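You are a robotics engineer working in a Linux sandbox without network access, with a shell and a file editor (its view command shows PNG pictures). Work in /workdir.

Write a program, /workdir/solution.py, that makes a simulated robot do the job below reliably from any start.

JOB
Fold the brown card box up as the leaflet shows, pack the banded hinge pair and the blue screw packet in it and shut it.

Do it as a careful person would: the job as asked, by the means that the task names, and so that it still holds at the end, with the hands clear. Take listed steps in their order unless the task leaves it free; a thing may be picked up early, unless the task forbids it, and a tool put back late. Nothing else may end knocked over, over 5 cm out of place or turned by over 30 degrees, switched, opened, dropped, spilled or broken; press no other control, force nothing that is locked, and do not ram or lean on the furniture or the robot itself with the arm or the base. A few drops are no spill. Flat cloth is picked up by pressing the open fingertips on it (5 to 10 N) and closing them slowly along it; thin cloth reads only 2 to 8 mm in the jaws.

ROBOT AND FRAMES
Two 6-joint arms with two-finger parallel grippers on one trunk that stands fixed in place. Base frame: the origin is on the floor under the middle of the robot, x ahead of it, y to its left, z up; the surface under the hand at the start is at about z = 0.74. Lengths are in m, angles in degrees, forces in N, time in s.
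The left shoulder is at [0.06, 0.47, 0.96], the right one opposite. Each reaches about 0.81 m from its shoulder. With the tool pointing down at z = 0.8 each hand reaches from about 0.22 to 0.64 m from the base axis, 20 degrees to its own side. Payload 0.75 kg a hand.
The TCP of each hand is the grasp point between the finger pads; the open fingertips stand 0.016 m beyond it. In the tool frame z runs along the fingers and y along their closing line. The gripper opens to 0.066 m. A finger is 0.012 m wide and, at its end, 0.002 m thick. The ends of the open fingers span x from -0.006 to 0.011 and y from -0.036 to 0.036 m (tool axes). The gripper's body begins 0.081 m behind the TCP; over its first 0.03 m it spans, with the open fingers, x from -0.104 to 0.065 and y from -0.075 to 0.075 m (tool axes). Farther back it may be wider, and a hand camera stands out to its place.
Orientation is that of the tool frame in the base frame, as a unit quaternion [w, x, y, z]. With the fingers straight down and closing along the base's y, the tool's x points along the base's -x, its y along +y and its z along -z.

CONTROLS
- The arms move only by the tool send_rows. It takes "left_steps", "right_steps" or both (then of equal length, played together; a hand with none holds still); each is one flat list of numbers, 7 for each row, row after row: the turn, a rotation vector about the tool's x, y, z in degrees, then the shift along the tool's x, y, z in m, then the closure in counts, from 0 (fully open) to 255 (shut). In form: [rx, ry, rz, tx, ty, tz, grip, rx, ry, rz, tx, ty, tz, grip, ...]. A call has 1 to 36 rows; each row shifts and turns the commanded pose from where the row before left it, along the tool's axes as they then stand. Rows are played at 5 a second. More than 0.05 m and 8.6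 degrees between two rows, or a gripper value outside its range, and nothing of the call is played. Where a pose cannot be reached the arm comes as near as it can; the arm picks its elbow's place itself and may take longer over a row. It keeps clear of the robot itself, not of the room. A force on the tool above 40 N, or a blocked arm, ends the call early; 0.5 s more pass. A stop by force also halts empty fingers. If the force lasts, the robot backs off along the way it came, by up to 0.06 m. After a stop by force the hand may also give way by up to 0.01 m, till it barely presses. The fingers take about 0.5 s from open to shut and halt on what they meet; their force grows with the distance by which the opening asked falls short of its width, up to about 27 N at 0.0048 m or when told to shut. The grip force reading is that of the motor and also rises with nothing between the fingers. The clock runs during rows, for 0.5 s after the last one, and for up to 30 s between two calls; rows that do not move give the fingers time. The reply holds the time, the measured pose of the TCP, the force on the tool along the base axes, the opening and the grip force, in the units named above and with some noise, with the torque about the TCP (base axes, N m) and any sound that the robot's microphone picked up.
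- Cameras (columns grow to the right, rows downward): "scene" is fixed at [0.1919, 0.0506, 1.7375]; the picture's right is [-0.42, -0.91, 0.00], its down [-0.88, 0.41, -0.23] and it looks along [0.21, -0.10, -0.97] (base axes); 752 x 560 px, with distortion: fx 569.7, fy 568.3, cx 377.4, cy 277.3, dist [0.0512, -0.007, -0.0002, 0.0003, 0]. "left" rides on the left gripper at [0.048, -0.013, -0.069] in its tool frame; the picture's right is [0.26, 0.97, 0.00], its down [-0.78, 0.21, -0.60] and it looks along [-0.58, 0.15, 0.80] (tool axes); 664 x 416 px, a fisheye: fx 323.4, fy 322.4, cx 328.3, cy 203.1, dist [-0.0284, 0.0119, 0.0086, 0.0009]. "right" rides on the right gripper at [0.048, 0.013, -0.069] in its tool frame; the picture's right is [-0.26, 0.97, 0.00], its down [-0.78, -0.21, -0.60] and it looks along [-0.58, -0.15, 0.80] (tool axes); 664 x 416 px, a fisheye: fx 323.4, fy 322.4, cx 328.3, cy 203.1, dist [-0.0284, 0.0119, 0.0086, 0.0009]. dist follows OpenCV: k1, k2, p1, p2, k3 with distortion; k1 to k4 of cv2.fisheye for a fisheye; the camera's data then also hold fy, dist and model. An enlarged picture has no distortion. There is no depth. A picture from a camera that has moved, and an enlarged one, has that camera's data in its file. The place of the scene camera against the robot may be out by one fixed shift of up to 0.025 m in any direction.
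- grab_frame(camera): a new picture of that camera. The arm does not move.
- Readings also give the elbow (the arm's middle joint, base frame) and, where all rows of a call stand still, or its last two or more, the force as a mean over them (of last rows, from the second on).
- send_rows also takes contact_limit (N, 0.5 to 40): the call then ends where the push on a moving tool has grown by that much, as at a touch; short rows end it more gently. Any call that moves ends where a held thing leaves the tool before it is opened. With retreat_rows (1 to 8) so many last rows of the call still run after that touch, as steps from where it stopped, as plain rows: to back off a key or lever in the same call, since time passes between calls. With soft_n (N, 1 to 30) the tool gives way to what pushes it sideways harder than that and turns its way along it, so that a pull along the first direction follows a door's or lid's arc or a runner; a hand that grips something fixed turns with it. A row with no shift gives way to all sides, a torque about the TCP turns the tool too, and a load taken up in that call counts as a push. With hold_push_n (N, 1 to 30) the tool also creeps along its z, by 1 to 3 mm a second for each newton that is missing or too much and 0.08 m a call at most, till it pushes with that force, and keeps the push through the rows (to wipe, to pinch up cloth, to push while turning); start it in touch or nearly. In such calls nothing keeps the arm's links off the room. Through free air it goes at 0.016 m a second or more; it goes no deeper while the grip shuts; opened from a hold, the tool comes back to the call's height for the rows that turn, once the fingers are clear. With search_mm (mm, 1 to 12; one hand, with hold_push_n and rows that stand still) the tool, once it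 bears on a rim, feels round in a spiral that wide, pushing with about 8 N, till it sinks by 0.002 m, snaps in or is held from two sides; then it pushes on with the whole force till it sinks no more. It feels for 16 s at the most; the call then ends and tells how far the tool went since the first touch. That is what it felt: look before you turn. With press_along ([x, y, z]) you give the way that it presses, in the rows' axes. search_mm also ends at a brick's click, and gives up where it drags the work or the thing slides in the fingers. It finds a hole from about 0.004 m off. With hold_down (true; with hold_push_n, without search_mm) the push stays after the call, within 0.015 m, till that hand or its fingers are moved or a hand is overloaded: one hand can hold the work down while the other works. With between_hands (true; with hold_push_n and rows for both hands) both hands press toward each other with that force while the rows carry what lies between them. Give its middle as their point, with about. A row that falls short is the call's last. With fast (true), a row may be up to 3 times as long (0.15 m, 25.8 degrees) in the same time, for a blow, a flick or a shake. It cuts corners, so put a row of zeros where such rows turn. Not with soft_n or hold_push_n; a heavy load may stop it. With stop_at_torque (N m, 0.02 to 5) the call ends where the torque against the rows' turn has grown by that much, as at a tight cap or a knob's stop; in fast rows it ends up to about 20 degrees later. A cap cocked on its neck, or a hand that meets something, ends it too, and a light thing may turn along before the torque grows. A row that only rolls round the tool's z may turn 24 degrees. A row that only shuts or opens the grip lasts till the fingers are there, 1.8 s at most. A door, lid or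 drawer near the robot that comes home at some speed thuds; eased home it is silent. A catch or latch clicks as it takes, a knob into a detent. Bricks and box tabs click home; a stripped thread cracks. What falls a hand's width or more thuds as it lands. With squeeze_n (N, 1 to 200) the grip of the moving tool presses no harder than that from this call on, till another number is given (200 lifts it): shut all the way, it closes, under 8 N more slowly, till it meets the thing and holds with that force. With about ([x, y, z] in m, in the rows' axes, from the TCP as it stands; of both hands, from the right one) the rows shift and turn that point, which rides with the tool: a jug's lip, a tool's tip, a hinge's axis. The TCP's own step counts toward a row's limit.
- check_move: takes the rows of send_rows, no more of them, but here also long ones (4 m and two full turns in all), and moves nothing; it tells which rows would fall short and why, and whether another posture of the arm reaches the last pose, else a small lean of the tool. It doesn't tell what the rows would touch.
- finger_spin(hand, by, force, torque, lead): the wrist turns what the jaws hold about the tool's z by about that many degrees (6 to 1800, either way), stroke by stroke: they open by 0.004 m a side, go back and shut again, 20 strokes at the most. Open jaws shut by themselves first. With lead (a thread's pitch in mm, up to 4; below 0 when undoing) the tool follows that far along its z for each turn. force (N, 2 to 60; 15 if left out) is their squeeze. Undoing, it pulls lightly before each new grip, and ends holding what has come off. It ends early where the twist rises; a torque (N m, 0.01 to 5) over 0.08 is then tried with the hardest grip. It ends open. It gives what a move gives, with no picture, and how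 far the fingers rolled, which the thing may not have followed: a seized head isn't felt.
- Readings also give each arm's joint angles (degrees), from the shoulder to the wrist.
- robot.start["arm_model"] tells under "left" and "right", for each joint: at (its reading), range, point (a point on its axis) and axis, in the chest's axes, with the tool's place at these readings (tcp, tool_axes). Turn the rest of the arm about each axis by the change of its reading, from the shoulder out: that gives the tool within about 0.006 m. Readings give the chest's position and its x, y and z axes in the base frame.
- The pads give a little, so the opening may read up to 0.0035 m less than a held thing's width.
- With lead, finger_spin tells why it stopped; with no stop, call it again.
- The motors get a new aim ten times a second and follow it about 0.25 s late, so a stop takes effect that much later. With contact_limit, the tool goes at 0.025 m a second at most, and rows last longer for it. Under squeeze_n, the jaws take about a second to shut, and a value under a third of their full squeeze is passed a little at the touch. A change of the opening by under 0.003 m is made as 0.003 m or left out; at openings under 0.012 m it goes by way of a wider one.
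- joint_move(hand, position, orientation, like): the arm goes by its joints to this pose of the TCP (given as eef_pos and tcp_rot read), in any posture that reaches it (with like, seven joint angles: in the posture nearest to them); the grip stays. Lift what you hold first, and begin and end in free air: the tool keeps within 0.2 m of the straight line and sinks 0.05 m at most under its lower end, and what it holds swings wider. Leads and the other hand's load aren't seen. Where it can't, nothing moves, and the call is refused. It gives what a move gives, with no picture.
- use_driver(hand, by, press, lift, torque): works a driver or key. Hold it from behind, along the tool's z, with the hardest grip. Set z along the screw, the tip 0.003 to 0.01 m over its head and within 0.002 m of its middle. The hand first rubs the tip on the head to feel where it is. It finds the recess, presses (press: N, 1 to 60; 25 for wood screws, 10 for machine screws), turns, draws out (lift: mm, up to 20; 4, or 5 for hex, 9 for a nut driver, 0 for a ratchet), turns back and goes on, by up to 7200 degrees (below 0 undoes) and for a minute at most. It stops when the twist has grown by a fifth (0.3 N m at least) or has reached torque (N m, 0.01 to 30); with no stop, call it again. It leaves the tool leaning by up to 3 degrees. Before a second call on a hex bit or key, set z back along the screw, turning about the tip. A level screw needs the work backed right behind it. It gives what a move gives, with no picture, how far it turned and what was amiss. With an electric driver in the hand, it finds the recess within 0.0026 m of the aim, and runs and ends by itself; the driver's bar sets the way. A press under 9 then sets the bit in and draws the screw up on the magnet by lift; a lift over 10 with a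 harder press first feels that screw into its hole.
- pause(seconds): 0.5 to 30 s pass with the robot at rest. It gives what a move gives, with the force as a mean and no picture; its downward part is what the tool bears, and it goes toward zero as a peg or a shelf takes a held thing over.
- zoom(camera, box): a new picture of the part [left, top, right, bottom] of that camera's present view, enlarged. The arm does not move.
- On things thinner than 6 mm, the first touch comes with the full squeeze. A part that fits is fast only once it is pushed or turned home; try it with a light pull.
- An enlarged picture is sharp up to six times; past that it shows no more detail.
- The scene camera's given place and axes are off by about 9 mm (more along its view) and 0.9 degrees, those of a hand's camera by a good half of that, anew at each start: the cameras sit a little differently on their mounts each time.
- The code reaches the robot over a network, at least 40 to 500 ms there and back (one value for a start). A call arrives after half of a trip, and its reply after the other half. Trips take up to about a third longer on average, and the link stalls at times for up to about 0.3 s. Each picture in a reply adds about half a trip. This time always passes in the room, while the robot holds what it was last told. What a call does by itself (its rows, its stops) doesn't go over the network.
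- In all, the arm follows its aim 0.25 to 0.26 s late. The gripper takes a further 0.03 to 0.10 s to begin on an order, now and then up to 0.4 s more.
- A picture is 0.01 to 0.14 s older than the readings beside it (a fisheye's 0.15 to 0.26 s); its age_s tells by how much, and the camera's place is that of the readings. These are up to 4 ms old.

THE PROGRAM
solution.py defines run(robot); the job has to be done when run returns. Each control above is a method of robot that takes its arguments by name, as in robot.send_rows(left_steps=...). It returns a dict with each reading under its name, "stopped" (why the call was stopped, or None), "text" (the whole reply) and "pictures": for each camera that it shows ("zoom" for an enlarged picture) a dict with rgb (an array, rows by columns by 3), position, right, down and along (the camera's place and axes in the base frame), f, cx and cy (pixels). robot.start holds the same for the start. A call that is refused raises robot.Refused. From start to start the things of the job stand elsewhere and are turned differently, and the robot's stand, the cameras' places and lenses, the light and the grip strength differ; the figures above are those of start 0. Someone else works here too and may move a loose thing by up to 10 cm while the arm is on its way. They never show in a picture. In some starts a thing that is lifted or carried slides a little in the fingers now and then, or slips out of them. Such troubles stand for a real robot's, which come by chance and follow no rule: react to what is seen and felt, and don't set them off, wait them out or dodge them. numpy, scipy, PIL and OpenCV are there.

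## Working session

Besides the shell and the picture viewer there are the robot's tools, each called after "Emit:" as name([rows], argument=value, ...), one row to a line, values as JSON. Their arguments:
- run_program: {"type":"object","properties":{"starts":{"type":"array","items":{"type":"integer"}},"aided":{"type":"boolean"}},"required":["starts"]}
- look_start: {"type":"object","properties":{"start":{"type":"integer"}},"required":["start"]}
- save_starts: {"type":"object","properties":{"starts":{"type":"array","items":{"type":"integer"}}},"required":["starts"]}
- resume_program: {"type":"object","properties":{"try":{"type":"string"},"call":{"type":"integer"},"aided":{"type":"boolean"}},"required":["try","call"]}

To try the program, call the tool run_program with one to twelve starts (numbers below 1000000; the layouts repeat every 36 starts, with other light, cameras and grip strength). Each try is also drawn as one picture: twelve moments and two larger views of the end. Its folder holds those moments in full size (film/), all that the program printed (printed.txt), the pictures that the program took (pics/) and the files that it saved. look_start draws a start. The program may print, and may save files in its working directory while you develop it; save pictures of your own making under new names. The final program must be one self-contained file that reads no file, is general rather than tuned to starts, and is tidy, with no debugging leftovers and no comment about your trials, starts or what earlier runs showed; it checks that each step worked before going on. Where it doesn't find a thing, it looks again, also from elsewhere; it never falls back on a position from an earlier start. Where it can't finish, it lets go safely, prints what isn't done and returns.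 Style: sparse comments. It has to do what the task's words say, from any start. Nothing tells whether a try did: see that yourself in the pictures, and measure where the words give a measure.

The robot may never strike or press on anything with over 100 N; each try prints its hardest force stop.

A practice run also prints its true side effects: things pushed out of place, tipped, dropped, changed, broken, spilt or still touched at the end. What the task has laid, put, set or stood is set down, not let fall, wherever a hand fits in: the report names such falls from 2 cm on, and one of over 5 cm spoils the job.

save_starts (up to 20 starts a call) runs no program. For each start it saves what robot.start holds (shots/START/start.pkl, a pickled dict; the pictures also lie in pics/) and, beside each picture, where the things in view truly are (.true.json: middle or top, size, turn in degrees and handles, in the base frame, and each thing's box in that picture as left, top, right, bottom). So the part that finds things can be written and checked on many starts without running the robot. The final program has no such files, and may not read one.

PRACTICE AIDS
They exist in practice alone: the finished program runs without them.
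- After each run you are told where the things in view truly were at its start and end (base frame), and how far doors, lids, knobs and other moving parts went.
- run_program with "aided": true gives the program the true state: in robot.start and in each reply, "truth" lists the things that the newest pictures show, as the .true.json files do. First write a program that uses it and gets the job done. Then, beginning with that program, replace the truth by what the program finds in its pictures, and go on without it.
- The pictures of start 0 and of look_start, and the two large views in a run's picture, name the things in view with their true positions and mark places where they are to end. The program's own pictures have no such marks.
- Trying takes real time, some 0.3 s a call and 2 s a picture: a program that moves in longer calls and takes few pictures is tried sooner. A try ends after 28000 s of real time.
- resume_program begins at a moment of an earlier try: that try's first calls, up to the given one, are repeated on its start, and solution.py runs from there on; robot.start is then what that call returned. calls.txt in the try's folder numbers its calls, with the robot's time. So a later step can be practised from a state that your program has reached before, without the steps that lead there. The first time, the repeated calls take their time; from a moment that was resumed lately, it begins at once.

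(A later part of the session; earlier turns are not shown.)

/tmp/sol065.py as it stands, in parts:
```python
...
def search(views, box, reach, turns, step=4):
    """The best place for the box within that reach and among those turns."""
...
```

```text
truly, at the start (base frame, m): brown card box middle [0.385, 0.063, 0.741], turned 21.0 degrees; banded hinge pair middle [0.395, -0.208, 0.749], turned 56.0 degrees; brown card box inside top [0.384, 0.065, 0.743], turned 21.0 degrees; blue screw packet middle [0.574, -0.1, 0.751], turned 62.0 degrees; brown card box back wall middle [0.351, 0.154, 0.741], turned to -0.0 degrees (shut 90.0, open 0.0); steel rod middle [0.387, -0.368, 0.809], turned -90.0 degrees; brown card box left back ear middle [0.247, 0.114, 0.741], turned to 0.0 degrees (shut 90.0, open 0.0); brown card box lid middle [0.319, 0.239, 0.741], turned to -0.0 degrees (shut 90.0, open 0.0); brown card box left lid wing middle [0.223, 0.207, 0.741], turned to 0.0 degrees (shut 90.0, open 0.0); brown card box left side middle [0.28, 0.024, 0.741], turned to -0.0 degrees (shut 90.0, open 0.0); brown card box right back ear middle [0.455, 0.192, 0.741], turned to 0.0 degrees (shut 90.0, open 0.0); brown card box right lid wing middle [0.412, 0.277, 0.741], turned to 0.0 degrees (shut 90.0, open 0.0); brown card box right side middle [0.489, 0.102, 0.741], turned to -0.0 degrees (shut 90.0, open 0.0); brass finial middle [0.324, -0.368, 0.769], turned -90.0 degrees; lugged wing middle [0.455, -0.404, 0.805], turned 90.0 degrees; brown card box lid flap middle [0.288, 0.321, 0.741], turned to 0.0 degrees (shut 90.0, open 0.0)
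truly, at the end (base frame, m): brown card box middle [0.343, 0.091, 0.741], turned -1.0 degrees; brown card box inside top [0.343, 0.092, 0.743], turned -1.0 degrees; brown card box wall top middle [0.343, 0.022, 0.792], turned to 83.3 degrees (shut 90.0, open 0.0); brown card box front wall middle [0.342, 0.019, 0.767], turned to 89.5 degrees (shut 90.0, open 0.0); brown card box left front ear middle [0.285, 0.023, 0.767], turned to 89.6 degrees (shut 90.0, open 0.0); brown card box inner wall middle [0.343, 0.026, 0.768], turned to 95.8 degrees (shut 90.0, open 0.0); brown card box lid flap middle [0.343, 0.031, 0.766], turned to 85.1 degrees (shut 90.0, open 0.0); steel rod middle [0.387, -0.368, 0.809], turned -90.0 degrees; brown card box lid middle [0.343, 0.098, 0.789], turned to 94.6 degrees (shut 90.0, open 0.0); brass finial middle [0.324, -0.368, 0.769], turned -90.0 degrees; brown card box left side middle [0.257, 0.092, 0.767], turned to 89.7 degrees (shut 90.0, open 0.0); brown card box left lid wing middle [0.263, 0.096, 0.77], turned to 96.1 degrees (shut 90.0, open 0.0); brown card box back wall middle [0.344, 0.163, 0.767], turned to 87.6 degrees (shut 90.0, open 0.0); brown card box right lid wing middle [0.423, 0.095, 0.77], turned to 96.5 degrees (shut 90.0, open 0.0); brown card box left back ear middle [0.285, 0.16, 0.767], turned to 89.4 degrees (shut 90.0, open 0.0); brown card box right side middle [0.43, 0.09, 0.767], turned to 89.7 degrees (shut 90.0, open 0.0)
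truly, parts that move: brown card box back wall turns from 90 (shut) to 0 (open) degrees: -0 at the start, -1.6 to 90.6 on the way, 87.6 at the end; brown card box left back ear turns from 90 (shut) to 0 (open) degrees: 0 at the start, -41.6 to 150.3 on the way, 89.4 at the end; brown card box lid turns from 90 (shut) to 0 (open) degrees: -0 at the start, -0.8 to 94.6 on the way, 94.6 at the end; brown card box left lid wing turns from 90 (shut) to 0 (open) degrees: 0 at the start, 0 to 161.5 on the way, 96.1 at the end; brown card box left side turns from 90 (shut) to 0 (open) degrees: -0 at the start, -0 to 149.9 on the way, 89.7 at the end; brown card box right back ear turns from 90 (shut) to 0 (open) degrees: 0 at the start, -31.7 to 156.4 on the way, 89.4 at the end; brown card box right lid wing turns from 90 (shut) to 0 (open) degrees: 0 at the start, 0 to 161.8 on the way, 96.5 at the end; brown card box right side turns from 90 (shut) to 0 (open) degrees: -0 at the start, -0 to 148.7 on the way, 89.7 at the end
The box is folded, packed and shut.

start 310: the program ran to its end; ended at 1947 s after 723 calls; force stops 2, the hardest at 42 N; side effects: none; picture: runs/066_start310/film.png
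truly, at the start (base frame, m): brown card box middle [0.367, 0.087, 0.741], turned -29.0 degrees; banded hinge pair middle [0.302, -0.236, 0.749], turned 130.0 degrees; brown card box inside top [0.368, 0.089, 0.743], turned -29.0 degrees; blue screw packet middle [0.636, -0.219, 0.751], turned 28.0 degrees; steel rod middle [0.387, -0.368, 0.809], turned -90.0 degrees; brown card box left side middle [0.269, 0.142, 0.741], turned to -0.0 degrees (shut 90.0, open 0.0); brown card box back wall middle [0.414, 0.172, 0.741], turned to -0.0 degrees (shut 90.0, open 0.0); brass finial middle [0.324, -0.368, 0.769], turned -90.0 degrees; brown card box front wall middle [0.319, 0.003, 0.741], turned to -0.0 degrees (shut 90.0, open 0.0); brown card box left back ear middle [0.316, 0.226, 0.741], turned to 0.0 degrees (shut 90.0, open 0.0); brown card box left front ear middle [0.222, 0.057, 0.741], turned to -0.0 degrees (shut 90.0, open 0.0); lugged wing middle [0.455, -0.404, 0.805], turned 90.0 degrees; brown card box wall top middle [0.306, -0.022, 0.741], turned to -0.0 degrees (shut 90.0, open 0.0); black coil spring middle [0.387, -0.428, 0.791], turned -90.0 degrees; brown card box right side middle [0.464, 0.033, 0.741], turned to 0.0 degrees (shut 90.0, open 0.0); brown card box inner wall middle [0.292, -0.046, 0.741], turned to -0.0 degrees (shut 90.0, open 0.0)
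truly, at the end (base frame, m): brown card box middle [0.331, 0.095, 0.741], turned 0.0 degrees; brown card box inside top [0.331, 0.097, 0.743], turned 0.0 degrees; brown card box wall top middle [0.331, 0.027, 0.792], turned to 83.4 degrees (shut 90.0, open 0.0); brown card box front wall middle [0.331, 0.023, 0.767], turned to 89.5 degrees (shut 90.0, open 0.0); brown card box left front ear middle [0.274, 0.027, 0.767], turned to 89.6 degrees (shut 90.0, open 0.0); brown card box inner wall middle [0.331, 0.031, 0.768], turned to 95.7 degrees (shut 90.0, open 0.0); brown card box lid flap middle [0.331, 0.035, 0.765], turned to 84.7 degrees (shut 90.0, open 0.0); steel rod middle [0.387, -0.368, 0.809], turned -90.0 degrees; brass finial middle [0.324, -0.368, 0.769], turned -90.0 degrees; brown card box lid middle [0.331, 0.102, 0.788], turned to 95.0 degrees (shut 90.0, open 0.0); brown card box left side middle [0.244, 0.095, 0.767], turned to 89.7 degrees (shut 90.0, open 0.0); brown card box left lid wing middle [0.252, 0.1, 0.77], turned to 99.2 degrees (shut 90.0, open 0.0); brown card box right lid wing middle [0.41, 0.1, 0.769], turned to 97.8 degrees (shut 90.0, open 0.0); lugged wing middle [0.455, -0.404, 0.805], turned 90.0 degrees; brown card box right side middle [0.417, 0.096, 0.767], turned to 89.8 degrees (shut 90.0, open 0.0); black coil spring middle [0.387, -0.428, 0.791], turned -90.0 degrees
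truly, parts that move: brown card box left side turns from 90 (shut) to 0 (open) degrees: -0 at the start, -0 to 151.3 on the way, 89.7 at the end; brown card box back wall turns from 90 (shut) to 0 (open) degrees: -0 at the start, -1.6 to 90.6 on the way, 87.7 at the end; brown card box front wall turns from 90 (shut) to 0 (open) degrees: -0 at the start, -0.2 to 90.6 on the way, 89.5 at the end; brown card box left back ear turns from 90 (shut) to 0 (open) degrees: 0 at the start, -47.5 to 149.1 on the way, 89.4 at the end; brown card box left front ear turns from 90 (shut) to 0 (open) degrees: -0 at the start, -47.6 to 148.4 on the way, 89.6 at the end; brown card box wall top turns from 90 (shut) to 0 (open) degrees: -0 at the start, -0 to 96.9 on the way, 83.4 at the end; brown card box right side turns from 90 (shut) to 0 (open) degrees: 0 at the start, 0 to 150.7 on the way, 89.8 at the end; brown card box inner wall turns from 90 (shut) to 0 (open) degrees: -0 at the start, -0 to 109.9 on the way, 95.7 at the end
The box is folded, packed and shut.

start 311: the program ran to its end; ended at 1932 s after 740 calls; force stops 0; side effects: none; picture: runs/066_start311/film.png
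truly, at the start (base frame, m): brown card box middle [0.41, 0.141, 0.741], turned 32.0 degrees; banded hinge pair middle [0.35, -0.189, 0.749], turned -33.0 degrees; brown card box inside top [0.409, 0.143, 0.743], turned 32.0 degrees; blue screw packet middle [0.552, -0.152, 0.751], turned 17.0 degrees; brown card box back wall middle [0.359, 0.223, 0.741], turned to -0.0 degrees (shut 90.0, open 0.0); brown card box left back ear middle [0.265, 0.164, 0.741], turned to 0.0 degrees (shut 90.0, open 0.0); brown card box lid middle [0.31, 0.301, 0.741], turned to -0.0 degrees (shut 90.0, open 0.0); brown card box right back ear middle [0.454, 0.282, 0.741], turned to 0.0 degrees (shut 90.0, open 0.0); brown card box left side middle [0.316, 0.082, 0.741], turned to -0.0 degrees (shut 90.0, open 0.0); brown card box right side middle [0.505, 0.201, 0.741], turned to -0.0 degrees (shut 90.0, open 0.0); brown card box left lid wing middle [0.223, 0.25, 0.741], turned to 0.0 degrees (shut 90.0, open 0.0); brown card box right lid wing middle [0.394, 0.357, 0.741], turned to 0.0 degrees (shut 90.0, open 0.0); brown card box front wall middle [0.462, 0.059, 0.741], turned to -0.0 degrees (shut 90.0, open 0.0); steel rod middle [0.337, -0.318, 0.809], turned -90.0 degrees; brown card box lid flap middle [0.264, 0.375, 0.741], turned to 0.0 degrees (shut 90.0, open 0.0); brown card box wall top middle [0.477, 0.035, 0.741], turned to -0.0 degrees (shut 90.0, open 0.0)
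truly, at the end (base frame, m): brown card box middle [0.342, 0.059, 0.741], turned 0.0 degrees; banded hinge pair middle [0.341, 0.034, 0.752], turned 1.0 degrees; brown card box inside top [0.342, 0.061, 0.743], turned 0.0 degrees; blue screw packet middle [0.341, 0.095, 0.754], turned 0.0 degrees; brown card box lid flap middle [0.342, 0.289, 0.855], turned to 59.0 degrees (shut 90.0, open 0.0); steel rod middle [0.337, -0.318, 0.809], turned -90.0 degrees; brown card box left lid wing middle [0.262, 0.224, 0.818], turned to 98.0 degrees (shut 90.0, open 0.0); brass finial middle [0.274, -0.318, 0.769], turned -90.0 degrees; lugged wing middle [0.405, -0.354, 0.805], turned 90.0 degrees; brown card box lid middle [0.342, 0.231, 0.801], turned to -0.3 degrees (shut 90.0, open 0.0); brown card box wall top middle [0.343, -0.05, 0.778], turned to 55.9 degrees (shut 90.0, open 0.0); brown card box inner wall middle [0.343, -0.027, 0.79], turned to 61.4 degrees (shut 90.0, open 0.0); black coil spring middle [0.337, -0.378, 0.791], turned -90.0 degrees; brown card box right lid wing middle [0.421, 0.225, 0.818], turned to 99.5 degrees (shut 90.0, open 0.0); parts board middle [0.339, -0.348, 0.765], turned -90.0 degrees; brown card box front wall middle [0.343, -0.032, 0.758], turned to 41.0 degrees (shut 90.0, open 0.0)
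truly, parts that move: brown card box back wall turns from 90 (shut) to 0 (open) degrees: -0 at the start, -0.8 to 71.7 on the way, 30.6 at the end; brown card box left back ear turns from 90 (shut) to 0 (open) degrees: 0 at the start, -20.2 to 148.2 on the way, 86.9 at the end; brown card box lid turns from 90 (shut) to 0 (open) degrees: -0 at the start, -0.3 to 12.5 on the way, -0.3 at the end; brown card box right back ear turns from 90 (shut) to 0 (open) degrees: 0 at the start, -49.3 to 152.2 on the way, 89.5 at the end; brown card box left side turns from 90 (shut) to 0 (open) degrees: -0 at the start, -0 to 142.9 on the way, 84.8 at the end; brown card box right side turns from 90 (shut) to 0 (open) degrees: -0 at the start, -0 to 151.7 on the way, 90.7 at the end; brown card box left lid wing turns from 90 (shut) to 0 (open) degrees: 0 at the start, 0 to 163.7 on the way, 98 at the end; brown card box right lid wing turns from 90 (shut) to 0 (open) degrees: 0 at the start, 0 to 165.9 on the way, 99.5 at the end
Stopped: the lid does not stay shut. Not done: shut the lid.

start 312: the program ran to its end; ended at 1655 s after 614 calls; force stops 0; side effects: none; picture: runs/066_start312/film.png
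truly, at the start (base frame, m): brown card box middle [0.448, 0.073, 0.741], turned 36.0 degrees; banded hinge pair middle [0.318, -0.144, 0.749], turned 166.0 degrees; brown card box inside top [0.447, 0.074, 0.743], turned 36.0 degrees; blue screw packet middle [0.586, -0.177, 0.751], turned 170.0 degrees; steel rod middle [0.387, -0.268, 0.809], turned -90.0 degrees; brown card box left back ear middle [0.301, 0.085, 0.741], turned to 0.0 degrees (shut 90.0, open 0.0); brown card box back wall middle [0.391, 0.151, 0.741], turned to -0.0 degrees (shut 90.0, open 0.0); brown card box left lid wing middle [0.254, 0.168, 0.741], turned to 0.0 degrees (shut 90.0, open 0.0); brown card box left side middle [0.358, 0.007, 0.741], turned to -0.0 degrees (shut 90.0, open 0.0); brown card box lid middle [0.337, 0.225, 0.741], turned to -0.0 degrees (shut 90.0, open 0.0); brass finial middle [0.324, -0.268, 0.769], turned -90.0 degrees; lugged wing middle [0.455, -0.304, 0.805], turned 90.0 degrees; black coil spring middle [0.387, -0.328, 0.791], turned -90.0 degrees; brown card box right back ear middle [0.482, 0.216, 0.741], turned to 0.0 degrees (shut 90.0, open 0.0); brown card box lid flap middle [0.286, 0.295, 0.741], turned to 0.0 degrees (shut 90.0, open 0.0); brown card box right lid wing middle [0.417, 0.287, 0.741], turned to 0.0 degrees (shut 90.0, open 0.0)
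truly, at the end (base frame, m): brown card box middle [0.333, 0.093, 0.741], turned 1.0 degrees; brown card box inside top [0.333, 0.095, 0.743], turned 1.0 degrees; steel rod middle [0.387, -0.268, 0.809], turned -90.0 degrees; brass finial middle [0.324, -0.268, 0.769], turned -90.0 degrees; brown card box wall top middle [0.334, 0.025, 0.792], turned to 79.4 degrees (shut 90.0, open 0.0); brown card box front wall middle [0.334, 0.022, 0.767], turned to 89.5 degrees (shut 90.0, open 0.0); brown card box left front ear middle [0.276, 0.024, 0.767], turned to 89.6 degrees (shut 90.0, open 0.0); brown card box inner wall middle [0.334, 0.029, 0.768], turned to 99.7 degrees (shut 90.0, open 0.0); black coil spring middle [0.387, -0.328, 0.791], turned -90.0 degrees; lugged wing middle [0.455, -0.304, 0.805], turned 90.0 degrees; brown card box lid flap middle [0.334, 0.033, 0.766], turned to 85.7 degrees (shut 90.0, open 0.0); parts board middle [0.389, -0.298, 0.765], turned -90.0 degrees; brown card box lid middle [0.333, 0.1, 0.789], turned to 94.1 degrees (shut 90.0, open 0.0); brown card box left lid wing middle [0.253, 0.097, 0.77], turned to 96.5 degrees (shut 90.0, open 0.0); brown card box left side middle [0.246, 0.092, 0.767], turned to 89.6 degrees (shut 90.0, open 0.0); brown card box right lid wing middle [0.412, 0.099, 0.77], turned to 99.0 degrees (shut 90.0, open 0.0)
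truly, parts that move: brown card box left back ear turns from 90 (shut) to 0 (open) degrees: 0 at the start, -34.7 to 148.8 on the way, 89.5 at the end; brown card box back wall turns from 90 (shut) to 0 (open) degrees: -0 at the start, -2 to 90.6 on the way, 87.9 at the end; brown card box left lid wing turns from 90 (shut) to 0 (open) degrees: 0 at the start, 0 to 161 on the way, 96.5 at the end; brown card box left side turns from 90 (shut) to 0 (open) degrees: -0 at the start, -0 to 148.2 on the way, 89.6 at the end; brown card box lid turns from 90 (shut) to 0 (open) degrees: -0 at the start, -1.2 to 94.1 on the way, 94.1 at the end; brown card box right back ear turns from 90 (shut) to 0 (open) degrees: 0 at the start, -53.5 to 157.7 on the way, 92.5 at the end; brown card box lid flap turns from 90 (shut) to 0 (open) degrees: 0 at the start, 0 to 119.1 on the way, 85.7 at the end; brown card box right lid wing turns from 90 (shut) to 0 (open) degrees: 0 at the start, 0 to 165.1 on the way, 99 at the end
The box is folded, packed and shut.
```

```bash
cd /workdir && ls runs/066_start311 && wc -l runs/066_start311/calls.txt && sed -n 1,4p runs/066_start311/calls.txt | cut -c1-200 && grep -n -i -E 'click|stopped|pause' runs/066_start311/calls.txt | cut -c1-160 | head -60
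```

```text
calls.txt
film
film.png
pics
printed.txt
solution.py
740 runs/066_start311/calls.txt
1 5.2 s send_rows
2 5.4 s grab_frame
3 5.8 s zoom
4 9.4 s send_rows
171:171 449.5 s pause
235:235 630.2 s pause
259:259 702.9 s pause
268:268 744.2 s pause
286:286 803.8 s pause
295:295 845.2 s pause
344:344 964.7 s pause
554:554 1498.4 s pause
616:616 1650.8 s pause
639:639 1713.7 s pause
```

View /workdir/runs/066_start311/film.png

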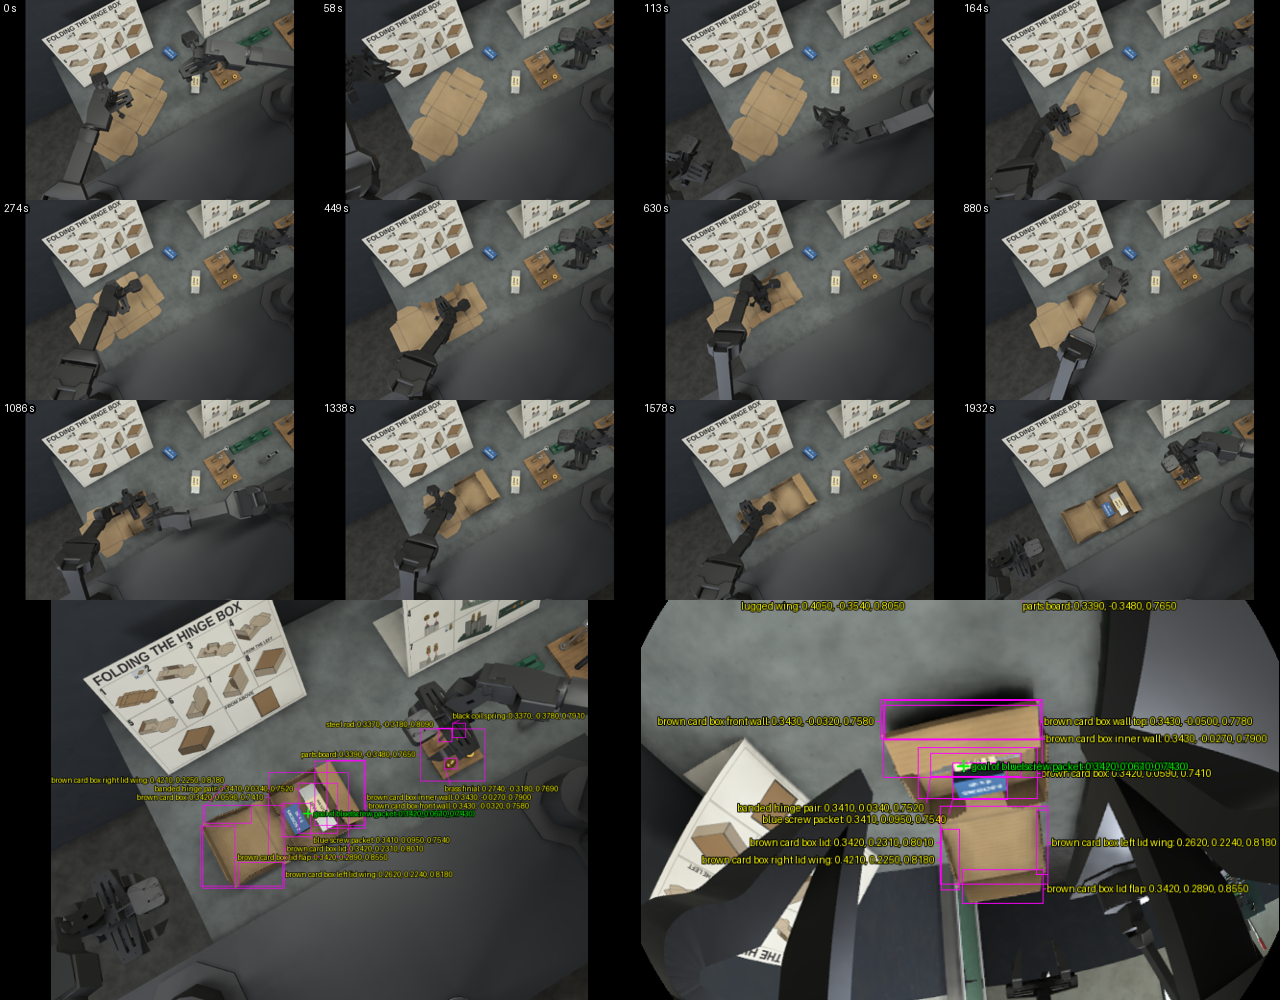

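```bash
cd /workdir && awk '$1>=344 && $1<=470 && $4!="send_rows" {printf "%s:%s:%s ", $1,$2,$4}' runs/066_start311/calls.txt; echo; ls runs/066_start311/pics | grep png | tr '\n' ' ' | cut -c1-3500; cat dev/t50.py; cat dev/tape.py
```

```text
344:964.7:pause 348:976.7:zoom 349:977.0:grab_frame 350:977.3:grab_frame 358:999.4:zoom 359:999.7:grab_frame 360:1000.0:grab_frame 401:1114.8:zoom 402:1115.1:grab_frame 403:1115.4:grab_frame 442:1223.4:zoom 443:1223.7:grab_frame 444:1224.0:grab_frame 452:1245.3:zoom 453:1245.6:grab_frame 454:1245.9:grab_frame 467:1280.3:zoom 468:1280.6:grab_frame 469:1280.9:grab_frame 
000_left.png 000_right.png 000_scene.png 003_scene.png 004_zoom.png 006_left.png 009_left.png 012_left.png 015_left.png 017_left.png 020_left.png 024_left.png 027_left.png 029_left.png 033_right.png 036_right.png 038_right.png 043_right.png 047_right.png 051_right.png 054_right.png 056_right.png 059_right.png 065_right.png 066_scene.png 068_right.png 069_scene.png 071_right.png 072_scene.png 087_zoom.png 088_left.png 089_right.png 107_zoom.png 108_left.png 109_right.png 121_zoom.png 123_left.png 124_right.png 133_zoom.png 134_left.png 135_right.png 149_zoom.png 150_left.png 151_right.png 166_zoom.png 167_left.png 168_right.png 181_zoom.png 182_left.png 183_right.png 195_zoom.png 196_left.png 197_right.png 208_zoom.png 209_left.png 210_right.png 219_zoom.png 220_left.png 221_right.png 236_zoom.png 237_left.png 238_right.png 250_zoom.png 251_left.png 252_right.png 264_zoom.png 265_left.png 266_right.png 278_zoom.png 279_left.png 280_right.png 288_zoom.png 289_left.png 290_right.png 319_zoom.png 320_left.png 321_right.png 350_zoom.png 351_left.png 352_right.png 369_zoom.png 370_left.png 371_right.png 380_zoom.png 381_left.png 382_right.png 396_zoom.png 397_left.png 398_right.png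 406_zoom.png 407_left.png 408_right.png 451_zoom.png 452_left.png 453_right.png 494_zoom.png 495_left.png 496_right.png 504_zoom.png 505_left.png 506_right.png 520_zoom.png 521_left.png 522_right.png 534_zoom.png 535_left.png 536_right.png 548_zoom.png 549_left.png 550_right.png 558_zoom.png 559_left.png 560_right.png 573_zoom.png 574_left.png 575_right.png 588_zoom.png 589_left.png 590_right.png 601_zoom.png 602_left.png 603_right.png 613_zoom.png 614_left.png 615_right.png 623_zoom.png 624_left.png 625_right.png 638_zoom.png 639_left.png 640_right.png 652_zoom.png 653_left.png 654_right.png 665_zoom.png 666_left.png 667_right.png 677_zoom.png 678_left.png 679_right.png 687_zoom.png 688_left.png 689_right.png 703_zoom.png 704_left.png 705_right.png 707_zoom.png 708_left.png 709_right.png 711_right.png 713_right.png 724_zoom.png 725_left.png 726_right.png 728_right.png 730_right.png 732_right.png 744_zoom.png 745_left.png 746_right.png 748_right.png 750_zoom.png 751_left.png 752_right.png 754_right.png 756_right.png 769_zoom.png 770_left.png 771_right.png 773_right.png 780_zoom.png 781_left.png 782_right.png 789_zoom.png 790_left.png 791_right.png 798_zoom.png 799_left.png 800_right.png 
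from off2 import *
run=sys.argv[1];T=tape(run);ims=[]
for n in map(int,sys.argv[2:]):
    r=unpack(T[n][2]);p=r['pictures'].get('scene' if n==0 else '') or list(r['pictures'].values())[0];ims.append(cv2.resize(p['rgb'],(664,int(664*p['rgb'].shape[0]/p['rgb'].shape[1]))));ims[-1]=np.vstack([ims[-1],np.zeros((500-len(ims[-1]),664,3),np.uint8)])
ims+=[ims[0]*0]*2
cv2.imwrite('/tmp/a.png',np.vstack([np.hstack(ims[i:i+3]) for i in range(0,len(ims)-2,3)])[...,::-1])
"""Dev only: records a try's replies, and on resume_program replays them so the program regains its own state."""
import pickle, os, sys, glob, builtins, numpy as np, cv2, copy
def pack(r):
    r=dict(r);r['pictures']={k:{**c,'rgb':cv2.imencode('.png',c['rgb'],[cv2.IMWRITE_PNG_COMPRESSION,1])[1]} for k,c in r.get('pictures',{}).items()};return r
def unpack(r):
    r=dict(r);r['pictures']={k:{**c,'rgb':cv2.imdecode(c['rgb'],1)} for k,c in r['pictures'].items()};return r
def load(run):
    f=open(glob.glob(f'/workdir/runs/{run}/tape.pkl')[0],'rb');out=[]
    while 1:
        try: out.append(pickle.load(f))
        except EOFError: return out
class Tape:
    def __init__(s,robot,old=None):
        s.robot=robot;s.old=old or [];s.n=0;s.out=open('tape.pkl','wb') if robot else None;s.say=builtins.print;s.warned=False
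        if robot:
            s.Refused=robot.Refused
            if robot.start['t']>0:
                run,n=open('/workdir/dev/resume.txt').read().split();s.old=load(run)[:int(n)+1]
                assert abs(s.old[-1][2]['t']-robot.start['t'])<0.6,(s.old[-1][2]['t'],robot.start['t'])
                builtins.print=lambda *a,**k: s.say(*a,**k) if s.n>=len(s.old)-1 else None
        else: s.Refused=RuntimeError
        s.start=unpack(s.old[0][2]) if s.old else robot.start
        s.keep('start',{},s.start)
    def keep(s,name,k,r):
        if s.out: pickle.dump((name,k,pack(r)),s.out);s.out.flush()
    def __getattr__(s,name):
        def call(**k):
            if s.n+1<len(s.old):
                s.n+=1;n0,k0,r=s.old[s.n];assert n0==name,(s.n,n0,name)
                for a in k:
                    if a.endswith('steps') and not s.warned and (a not in k0 or len(k[a])!=len(k0[a]) or np.abs(np.array(k[a])-k0[a]).max()>1e-3): s.say('REPLAY DIFFERS at call',s.n);s.warned=True
                if s.out: pickle.dump((n0,k0,r),s.out)
                return unpack(r)
            if not s.robot: raise SystemExit('tape ends')
            r=getattr(s.robot,name)(**k);s.n+=1;s.keep(name,k,r);return r
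        return call

class Count:
    """No replay: only records, numbering the calls on from the resumed one."""
    def __init__(s,robot):
        s.robot=robot;s.start=robot.start;s.Refused=robot.Refused;s.stage,s.n=None,0;s.out=open('tape.pkl','wb')
        if robot.start['t']>0:
            L=[l.split() for l in open('/workdir/dev/resume.txt') if l.strip()];s.stage,n=min(L,key=lambda l:abs(float(l[2])-robot.start['t']))[:2];s.n=int(n)
        if s.stage: s.start={**s.start,'pictures':unpack(pickle.load(open(f"/workdir/runs/{s.stage.split('@')[1]}/tape.pkl",'rb'))[2])['pictures']}
        for i in range(s.n+1): pickle.dump(('start',{},pack(s.start) if i in(0,s.n) else {**s.start,'pictures':{}}),s.out)
    def __getattr__(s,name):
        def call(**k):
            r=s.last=getattr(s.robot,name)(**k);s.n+=1;pickle.dump((name,k,pack(r)),s.out);s.out.flush();return r
        return call
```

```bash
cd /workdir && python - <<'E'
import cv2,numpy as np
d='runs/066_start311/pics/'
rows=[]
for n in (451,494):
    ims=[cv2.imread(d+f'{n+i:03d}_{c}.png') for i,c in enumerate(('zoom','left','right'))]
    rows.append(np.hstack([cv2.resize(i,(int(i.shape[1]*380/i.shape[0]),380)) for i in ims]))
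w=min(r.shape[1] for r in rows)
cv2.imwrite('/tmp/a.png',np.vstack([r[:,:w] for r in rows]))
E
sed -n 361,444p runs/066_start311/calls.txt | awk '{printf "%s:%s ", $1,$2}'
```

```text
361:1004.0 362:1006.2 363:1008.5 364:1012.8 365:1014.7 366:1019.4 367:1020.8 368:1023.4 369:1026.1 370:1028.5 371:1031.0 372:1033.3 373:1034.7 374:1036.4 375:1039.1 376:1041.2 377:1046.3 378:1048.2 379:1051.2 380:1052.7 381:1055.4 382:1059.4 383:1061.3 384:1064.0 385:1068.1 386:1070.0 387:1072.6 388:1076.7 389:1078.6 390:1081.3 391:1085.6 392:1087.5 393:1090.1 394:1094.2 395:1096.1 396:1098.4 397:1100.7 398:1105.6 399:1107.9 400:1114.6 401:1114.8 402:1115.1 403:1115.4 404:1119.5 405:1121.8 406:1123.9 407:1128.4 408:1130.3 409:1133.0 410:1134.5 411:1136.3 412:1138.8 413:1140.2 414:1142.8 415:1144.9 416:1147.8 417:1149.9 418:1155.0 419:1156.8 420:1159.9 421:1161.4 422:1164.1 423:1168.6 424:1170.5 425:1173.1 426:1177.6 427:1179.5 428:1182.2 429:1186.8 430:1188.8 431:1191.5 432:1196.0 433:1197.8 434:1200.5 435:1205.2 436:1207.1 437:1209.3 438:1211.6 439:1214.2 440:1216.5 441:1223.2 442:1223.4 443:1223.7 444:1224.0 
```

View /tmp/a.png

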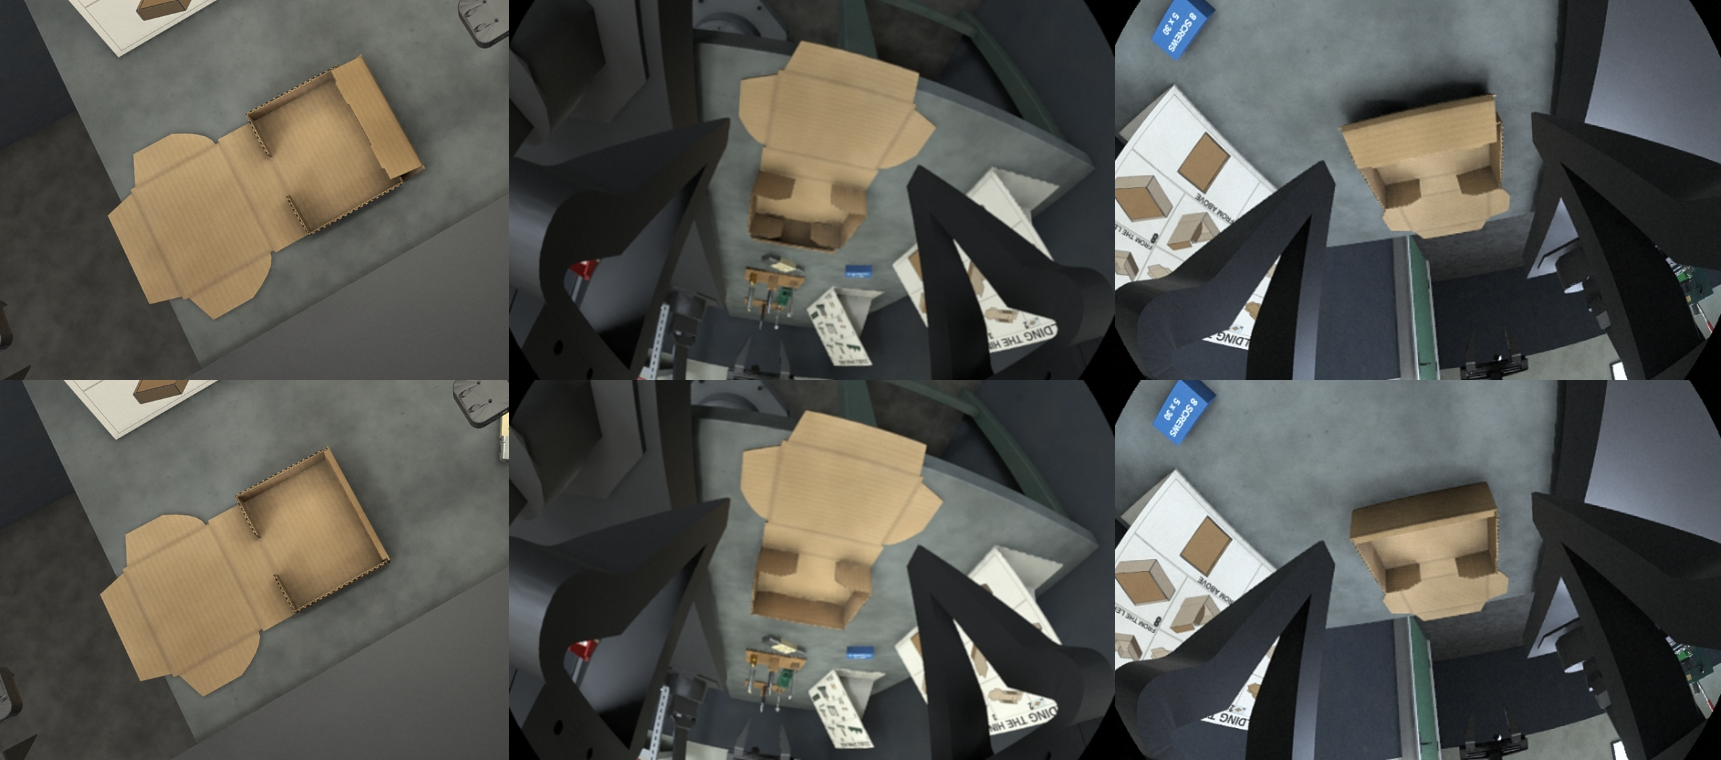

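```bash
cd /workdir && python - <<'E'
import glob,re
for f in sorted(glob.glob('runs/0[56]*/log.txt')):
    if f.split('/')[1][:3] not in ('057','058','059','061','065'): continue
    L=open(f).read().split('\n')
    out=[];cur=None
    for l in L:
        if ' lock_front' in l:
            if cur is None: cur={'n':0,'click':None,'w':None}
            cur['n']+=1
            m=re.search(r'\|r .*? w(\d+)',l)
            if m and cur['w'] is None: cur['w']=m[1]
        if cur is not None and 'click' in l and cur['click'] is None: cur['click']=(cur['n'],l.split()[1],l.count('click'))
        if l.startswith('LOOK') and cur is not None:
            out.append(f"{cur['n']}:{cur['click']}:{re.search(r'fw[0-9+-]+',l)[0] if 'fw' in l else ''}");cur=None
    print(f.split('/')[1][:3],f.split('/')[1][9:],*out)
E
python - <<'E'
import cv2,numpy as np
d='/workdir/runs/066_start311/pics/'
ims=[cv2.resize(cv2.imread(d+f'{n:03d}_zoom.png'),(376,280)) for n in (504,520,534,548)]
cv2.imwrite('/tmp/a.png',np.hstack(ims))
E
```

```text
057 0 11:(8, 'lock_front/mo', 2):fw90-0
057 1 11:(8, 'lock_front/mo', 2):fw90-11
057 11 10:(7, 'lock_front/mo', 2):fw90+1
057 13 11:(8, 'lock_front/mo', 2):fw90-0
057 26 11:(8, 'lock_front/mo', 2):fw90+1
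057 31 11:(8, 'lock_front/mo', 2):fw90+1
057 5
057 8 14:(11, 'lock_front/mo', 2):fw90-12
058 37 11:(8, 'lock_front/mo', 2):fw90+0
058 38 11:(8, 'lock_front/mo', 2):fw90-2
058 41 10:(7, 'lock_front/mo', 2):fw90-1
058 43 10:(7, 'lock_front/mo', 2):fw90+0
058 45 20:None:fw52+1 7:(4, 'lock_front/mo', 2):fw90+7
058 47 11:(8, 'lock_front/mo', 2):fw90+1
058 48 8:(5, 'lock_front/mo', 2):fw90+0
058 49 11:(8, 'lock_front/mo', 2):fw90-2
058 51 11:(8, 'lock_front/mo', 2):fw90+3
058 67
058 69
058 71 11:(8, 'lock_front/mo', 2):fw90-0
059 10 11:(8, 'lock_front/mo', 2):fw90+1
059 103 11:(8, 'lock_front/mo', 2):fw90+2
059 14 11:(8, 'lock_front/mo', 2):fw90+0
059 16 10:(7, 'lock_front/mo', 2):fw90-1
059 17 10:(7, 'lock_front/mo', 2):fw90+0
059 18 11:(8, 'lock_front/mo', 2):fw90+3
059 20 8:(5, 'lock_front/mo', 2):fw90+0
059 33 11:(8, 'lock_front/mo', 2):fw90+0
059 4 8:(5, 'lock_front/mo', 2):fw90+4
059 6 11:(8, 'lock_front/mo', 2):fw90+4
059 83 11:(8, 'lock_front/mo', 2):fw90+1
059 87 11:(8, 'lock_front/mo', 2):fw90+1
061 111 11:(8, 'lock_front/mo', 2):fw90+3
061 117 20:None:fw52+2 7:(4, 'lock_front/mo', 2):fw90+7
061 127 20:None:fw52+1 7:(4, 'lock_front/mo', 2):fw90+0
061 132 11:(8, 'lock_front/mo', 2):fw90-1
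061 142 20:None:fw52+2 8:(5, 'lock_front/mo', 2):fw90+0
061 149
061 155 11:(8, 'lock_front/mo', 2):fw90-2
061 159 11:(8, 'lock_front/mo', 2):fw90+1
061 171
061 175 11:(8, 'lock_front/mo', 2):fw90-10
061 191 11:(8, 'lock_front/mo', 2):fw90+0
061 227 8:(5, 'lock_front/mo', 2):fw90+1
065 252 8:(5, 'lock_front/mo', 2):fw90+3
065 253 14:(11, 'lock_front/mo', 2):fw90-1
065 254 8:(5, 'lock_front/mo', 2):fw90+1
065 256 20:None:fw52-1 8:(5, 'lock_front/mo', 2):fw89+6
065 257 10:(7, 'lock_front/mo', 2):fw90-2
065 258 20:None:fw52-0 8:(5, 'lock_front/mo', 2):fw90+3
065 259 8:(5, 'lock_front/mo', 2):fw90+1
065 260 20:None:fw52-0 8:(5, 'lock_front/mo', 2):fw90-3
065 262 20:None:fw52+4 8:(5, 'lock_front/mo', 2):fw90-4
065 263 10:(7, 'lock_front/mo', 2):fw90+1
065 264 11:(8, 'lock_front/mo', 2):fw90+0
065 279 11:(8, 'lock_front/mo', 2):fw90+2
```

View /tmp/a.png

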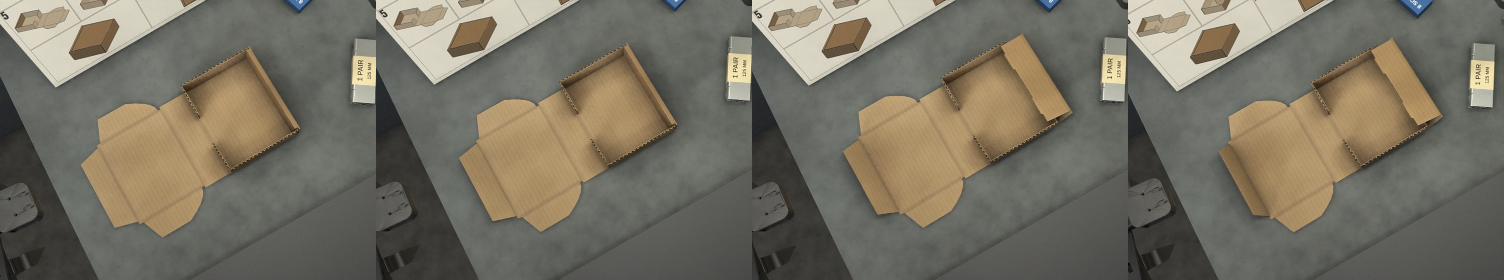

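```bash
cd /workdir && for r in 065_start256 065_start262; do grep -E 'pinch_front|lock_front|roll_' runs/$r/log.txt | cut -c1-150 | awk 'NR>=7 && NR<=24 || NR>=32'; echo; done; grep -E 'pinch_front|lock_front|roll_' runs/065_start264/log.txt | cut -c1-190
```

```text
363 roll_front/mo |r e[0,0,0] F[2,2,5] w47/2 fw87 wt76 @344,142,-3.3
364 roll_front/mo |r e[0,0,2] F[0,-2,5] w32/1 ns90 wt96 iw27 @344,142,-3.3
366 roll_front/mo |r e[0,-1,2] F[-2,-3,7] w20/6 iw54 @344,142,-3.3 !row 7 (right hand): SLIP
367 roll_front/mo |r e[0,2,4] F[-5,-10,5] w17/22 iw61 @344,142,-3.3
368 pinch_front/mo |r e[2,2,9] F[-2,-7,10] w24/6 fw90 iw54 @344,142,-3.3
369 pinch_front/mo |r e[1,4,8] F[2,4,-3] w19/8 iw61 @344,142,-3.3
370 pinch_front/mo |r e[1,3,8] F[-1,-1,2] w17/26 wt88 iw75 @344,142,-3.3
371 lock_front/mo |l e[0,1,-1] F[4,-1,-3] w0/26 wt86 iw78 @344,144,-3.3
372 lock_front/mo |l e[0,1,-1] F[-3,3,3] w0/26 wt84 iw81 @345,145,-3.1
373 lock_front/mo |l e[0,-2,1] F[-3,2,3] w0/25 @345,145,-3.3
374 lock_front/mo |l e[0,-1,3] F[4,-8,27] w0/26 iw84 @344,146,-3.1
375 lock_front/mo |r e[1,6,9] F[1,3,-3] w15/10 @344,146,-2.7
376 lock_front/mo |l e[-2,-1,-1] F[2,0,-2] w0/26 @344,146,-2.9
377 lock_front/mo |l e[-2,-1,3] F[6,-6,30] w0/26 @344,146,-2.7
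378 lock_front/mo |r e[1,6,9] F[1,4,-2] w15/32 wt81 @343,146,-2.7
379 lock_front/mo |l e[-2,0,-1] F[1,-1,-2] w0/26 iw86 @343,146,-2.9
380 lock_front/mo |l e[-3,0,3] F[4,-5,33] w0/26 @343,147,-2.9
381 lock_front/mo |r e[1,6,9] F[0,0,1] w15/9 @343,147,-2.6
389 lock_front/mo |l e[0,0,0] F[3,-2,-3] w0/26 @343,148,-2.9
390 lock_front/mo |l e[1,0,0] F[3,-1,-4] w0/26 @344,148,-2.9
400 roll_again/sw |r e[-1,0,0] F[-3,-3,2] w66/0 @343,145,-2.7
401 roll_again/mo |r e[1,0,1] F[-2,-3,2] w66/0 @343,145,-2.7
402 roll_again/mo |r e[1,-1,-2] F[-3,-7,2] w66/0 fw84 @343,145,-2.5
403 roll_again/mo |r e[0,-6,-10] F[0,-4,2] w52/1 fw72 @343,145,-2.5
404 roll_again/mo |r e[-1,-4,-6] F[-1,-3,5] w44/1 ns89 fw79 wt63 iw60 @343,145,-2.5
406 roll_again/mo |r e[-1,-3,-4] F[-1,-2,-2] w31/3 fw86 wt59 iw83 @343,145,-2.7 !row 7 (right hand): SLIP
408 roll_again/mo |r e[0,-3,-3] F[-1,-3,-1] w19/3 fw88 wt82 iw81 @343,145,-2.4 !row 7 (right hand): SLIP
409 roll_again/mo |r e[0,0,1] F[-2,-10,5] w15/18 wt78 iw91 @343,145,-2.4
410 pinch_front/mo |r e[0,0,4] F[-2,-8,7] w21/4 nfe92 wt82 iw78 @343,145,-2.4
411 pinch_front/mo |r e[1,3,3] F[2,9,-1] w18/8 nfe90 iw82 @343,146,-2.4
412 pinch_front/mo |r e[0,1,4] F[-2,-1,-7] w8/33 wt71 iw109 @343,147,-3.1
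413 lock_front/mo |l e[0,-1,0] F[3,-2,-3] w0/26 wt75 iw106 @346,152,-3.3
414 lock_front/mo |l e[0,0,-1] F[-3,3,2] w0/26 @348,151,-4.0
415 lock_front/mo |l e[2,-2,4] F[-2,2,6] w0/26 @347,151,-4.0
416 lock_front/mo |l e[1,-1,6] F[4,-3,30] w0/26 @345,151,-3.8
417 lock_front/mo |r e[3,5,9] F[1,5,2] w9/19 wt85 iw95 @345,152,-3.6 !heard: click, click
418 lock_front/mo |l e[-1,1,0] F[1,0,-2] w0/26 @345,151,-3.6
419 lock_front/mo |l e[0,-1,-1] F[3,-2,-3] w0/26 @345,151,-3.6
420 lock_front/mo |l e[0,-1,0] F[4,-2,-2] w0/26 @345,152,-3.6

370 roll_front/mo |r e[0,-2,1] F[2,0,6] w47/2 fs87 fw85 wt76 ffe90 @345,142,-2.9
371 roll_front/mo |r e[1,1,5] F[0,1,6] w32/3 fs90 wt87 @345,142,-2.7
372 roll_front/mo |r e[0,0,5] F[0,-3,6] w19/4 fw88 wt91 iw59 @345,142,-2.7
373 roll_front/mo |r e[0,3,7] F[-2,-5,5] w15/19 wt95 iw65 @345,142,-2.7
374 pinch_front/mo |r e[1,2,7] F[-2,-4,6] w22/2 iw60 @345,142,-2.7
375 pinch_front/mo |r e[0,5,7] F[3,14,-3] w19/8 iw63 @345,141,-2.6
376 pinch_front/mo |r e[0,3,9] F[-1,-1,-3] w16/31 wt85 iw80 @345,140,-2.7
377 lock_front/mo |l e[-1,1,-1] F[2,-2,-3] w0/0 wt82 iw84 @345,142,-2.4
378 lock_front/mo |l e[-1,0,0] F[-3,2,2] w0/0 iw87 @345,142,-2.4
379 lock_front/mo |l e[0,0,-1] F[-2,2,2] w0/0 wt79 @346,142,-2.4
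380 lock_front/mo |l e[-1,0,1] F[7,-9,25] w0/0 iw90 @344,143,-2.2
381 lock_front/mo |r e[-2,4,8] F[-2,-2,-1] w14/12 @343,143,-1.6
382 lock_front/mo |l e[-4,1,-3] F[0,-1,-3] w0/0 @342,143,-1.6
383 lock_front/mo |l e[-4,2,0] F[3,-4,28] w0/0 @343,143,-1.6
384 lock_front/mo |r e[0,5,11] F[0,1,0] w13/26 @343,144,-1.6
385 lock_front/mo |l e[-3,2,-3] F[0,1,-1] w0/0 wt77 iw93 @344,145,-1.8
386 lock_front/mo |l e[-3,2,0] F[6,-5,31] w0/0 @343,145,-1.8
387 lock_front/mo |r e[1,5,11] F[0,4,-1] w14/5 @343,145,-1.6
395 lock_front/mo |l e[-1,1,-2] F[3,-2,-4] w0/0 @343,145,-1.6
396 lock_front/mo |l e[-1,1,-2] F[3,-1,-2] w0/0 @343,145,-1.6
406 roll_again/sw |r e[2,1,0] F[0,-1,1] w66/0 @340,145,-2.4
407 roll_again/mo |r e[0,0,-1] F[-1,-4,1] w66/0 @340,145,-2.4
408 roll_again/mo |r e[1,-1,-1] F[-2,-6,3] w66/0 fw80 @340,145,-2.4
409 roll_again/mo |r e[-1,-7,-9] F[0,-3,2] w51/1 fw68 @340,145,-2.4
410 roll_again/mo |r e[-2,-3,0] F[-1,-4,10] w44/5 nfe95 fw74 wt53 iw66 @340,145,-2.4
411 roll_again/mo |r e[-1,0,4] F[-2,-4,9] w35/21 nbe85 ns92 fw80 wt23 iw104 @340,145,-2.4
413 roll_again/mo |r e[0,-1,0] F[-2,-3,5] w19/3 ns88 nfe90 fw88 wt63 iw98 @340,145,-2.4 !row 7 (right hand): SLIP
415 roll_again/mo |r e[0,0,0] F[2,6,-3] w11/3 wt68 iw108 @340,145,-2.4 !row 5 (right hand): SLIP
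416 pinch_front/mo |r e[1,1,5] F[-1,-5,7] w20/4 fw90 wt66 iw95 @340,145,-2.4
417 pinch_front/mo |r e[1,1,4] F[2,8,-1] w9/17 wt69 iw111 @340,145,-2.3
418 lock_front/mo |l e[0,1,-1] F[3,-1,-4] w0/0 @341,145,-2.7
419 lock_front/mo |l e[2,1,0] F[-2,1,2] w0/0 @341,145,-2.7
420 lock_front/mo |l e[0,0,0] F[-3,1,2] w0/0 @341,145,-2.7
421 lock_front/mo |l e[-1,1,1] F[5,-4,25] w0/0 wt74 iw106 @339,145,-2.2
422 lock_front/mo |r e[1,1,6] F[2,7,0] w9/11 wt83 iw98 @339,145,-2.4 !heard: click, click
423 lock_front/mo |l e[-2,2,-4] F[2,-1,-2] w0/0 @339,145,-2.4
424 lock_front/mo |l e[-1,1,-2] F[4,-2,-3] w0/0 @340,146,-2.7
425 lock_front/mo |l e[-1,0,-2] F[3,-2,-2] w0/0 @340,146,-2.6

367 roll_front/sw |r e[0,2,-2] F[-3,-3,2] w30/0 @344,141,-1.6
368 roll_front/mo |r e[0,0,1] F[-2,-2,2] w30/0 @344,141,-1.6
369 roll_front/mo |r e[1,-1,0] F[-1,-5,2] w30/0 fw85 @344,141,-1.6
370 roll_front/mo |r e[1,-4,-5] F[-1,-4,2] w30/0 fw88 @344,141,-1.6
371 roll_front/mo |r e[1,-2,-2] F[-1,-2,6] w47/1 fw90 wt11 iw35 @344,141,-1.6
372 roll_front/mo |r e[1,-1,0] F[-1,-1,7] w55/3 wt15 iw60 @344,141,-1.6
373 roll_front/mo |r e[0,-2,-2] F[0,-2,5] w47/2 iw103 @344,141,-1.6
374 roll_front/mo |r e[0,-1,1] F[-2,-2,5] w32/2 fw88 iw120 @344,141,-1.6
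375 roll_front/mo |r e[0,2,4] F[-2,-4,4] w21/7 fw90 wt18 iw129 @344,141,-1.6
376 roll_front/mo |r e[0,2,5] F[-3,-9,6] w14/16 wt36 iw126 @344,141,-1.6
377 pinch_front/mo |r e[1,2,8] F[-2,-5,7] w22/3 wt28 @344,142,-1.6
378 pinch_front/mo |r e[1,6,7] F[3,8,-3] w19/5 wt32 @344,142,-1.6
379 pinch_front/mo |r e[1,2,7] F[-2,-5,-5] w8/33 ns88 wt58 iw121 @344,142,-2.0
380 lock_front/mo |l e[0,1,-1] F[3,-2,-3] w0/0 @345,144,-2.2
381 lock_front/mo |l e[3,0,2] F[-2,2,3] w0/0 @346,145,-2.4
382 lock_front/mo |l e[0,-2,3] F[-2,2,5] w0/0 wt60 @346,145,-2.5
383 lock_front/mo |l e[-1,-1,5] F[4,-5,32] w0/0 @344,145,-2.0
384 lock_front/mo |r e[2,5,9] F[-1,3,0] w13/8 wt73 iw98 @343,144,-1.6
385 lock_front/mo |l e[-3,1,0] F[2,0,-1] w1/0 wt69 iw111 @344,146,-2.4
386 lock_front/mo |l e[-3,2,2] F[7,-4,29] w0/0 fs89 wt80 iw101 @344,146,-2.0
387 lock_front/mo |r e[2,5,10] F[-1,-3,0] w9/25 @344,146,-2.0 !heard: click, click
388 lock_front/mo |l e[-4,1,-1] F[1,0,-2] w0/1 @344,146,-2.2
389 lock_front/mo |l e[-2,0,-2] F[3,-2,-3] w0/0 @344,147,-2.2
390 lock_front/mo |l e[-2,2,-2] F[3,-2,-2] w0/0 @345,147,-2.0
```

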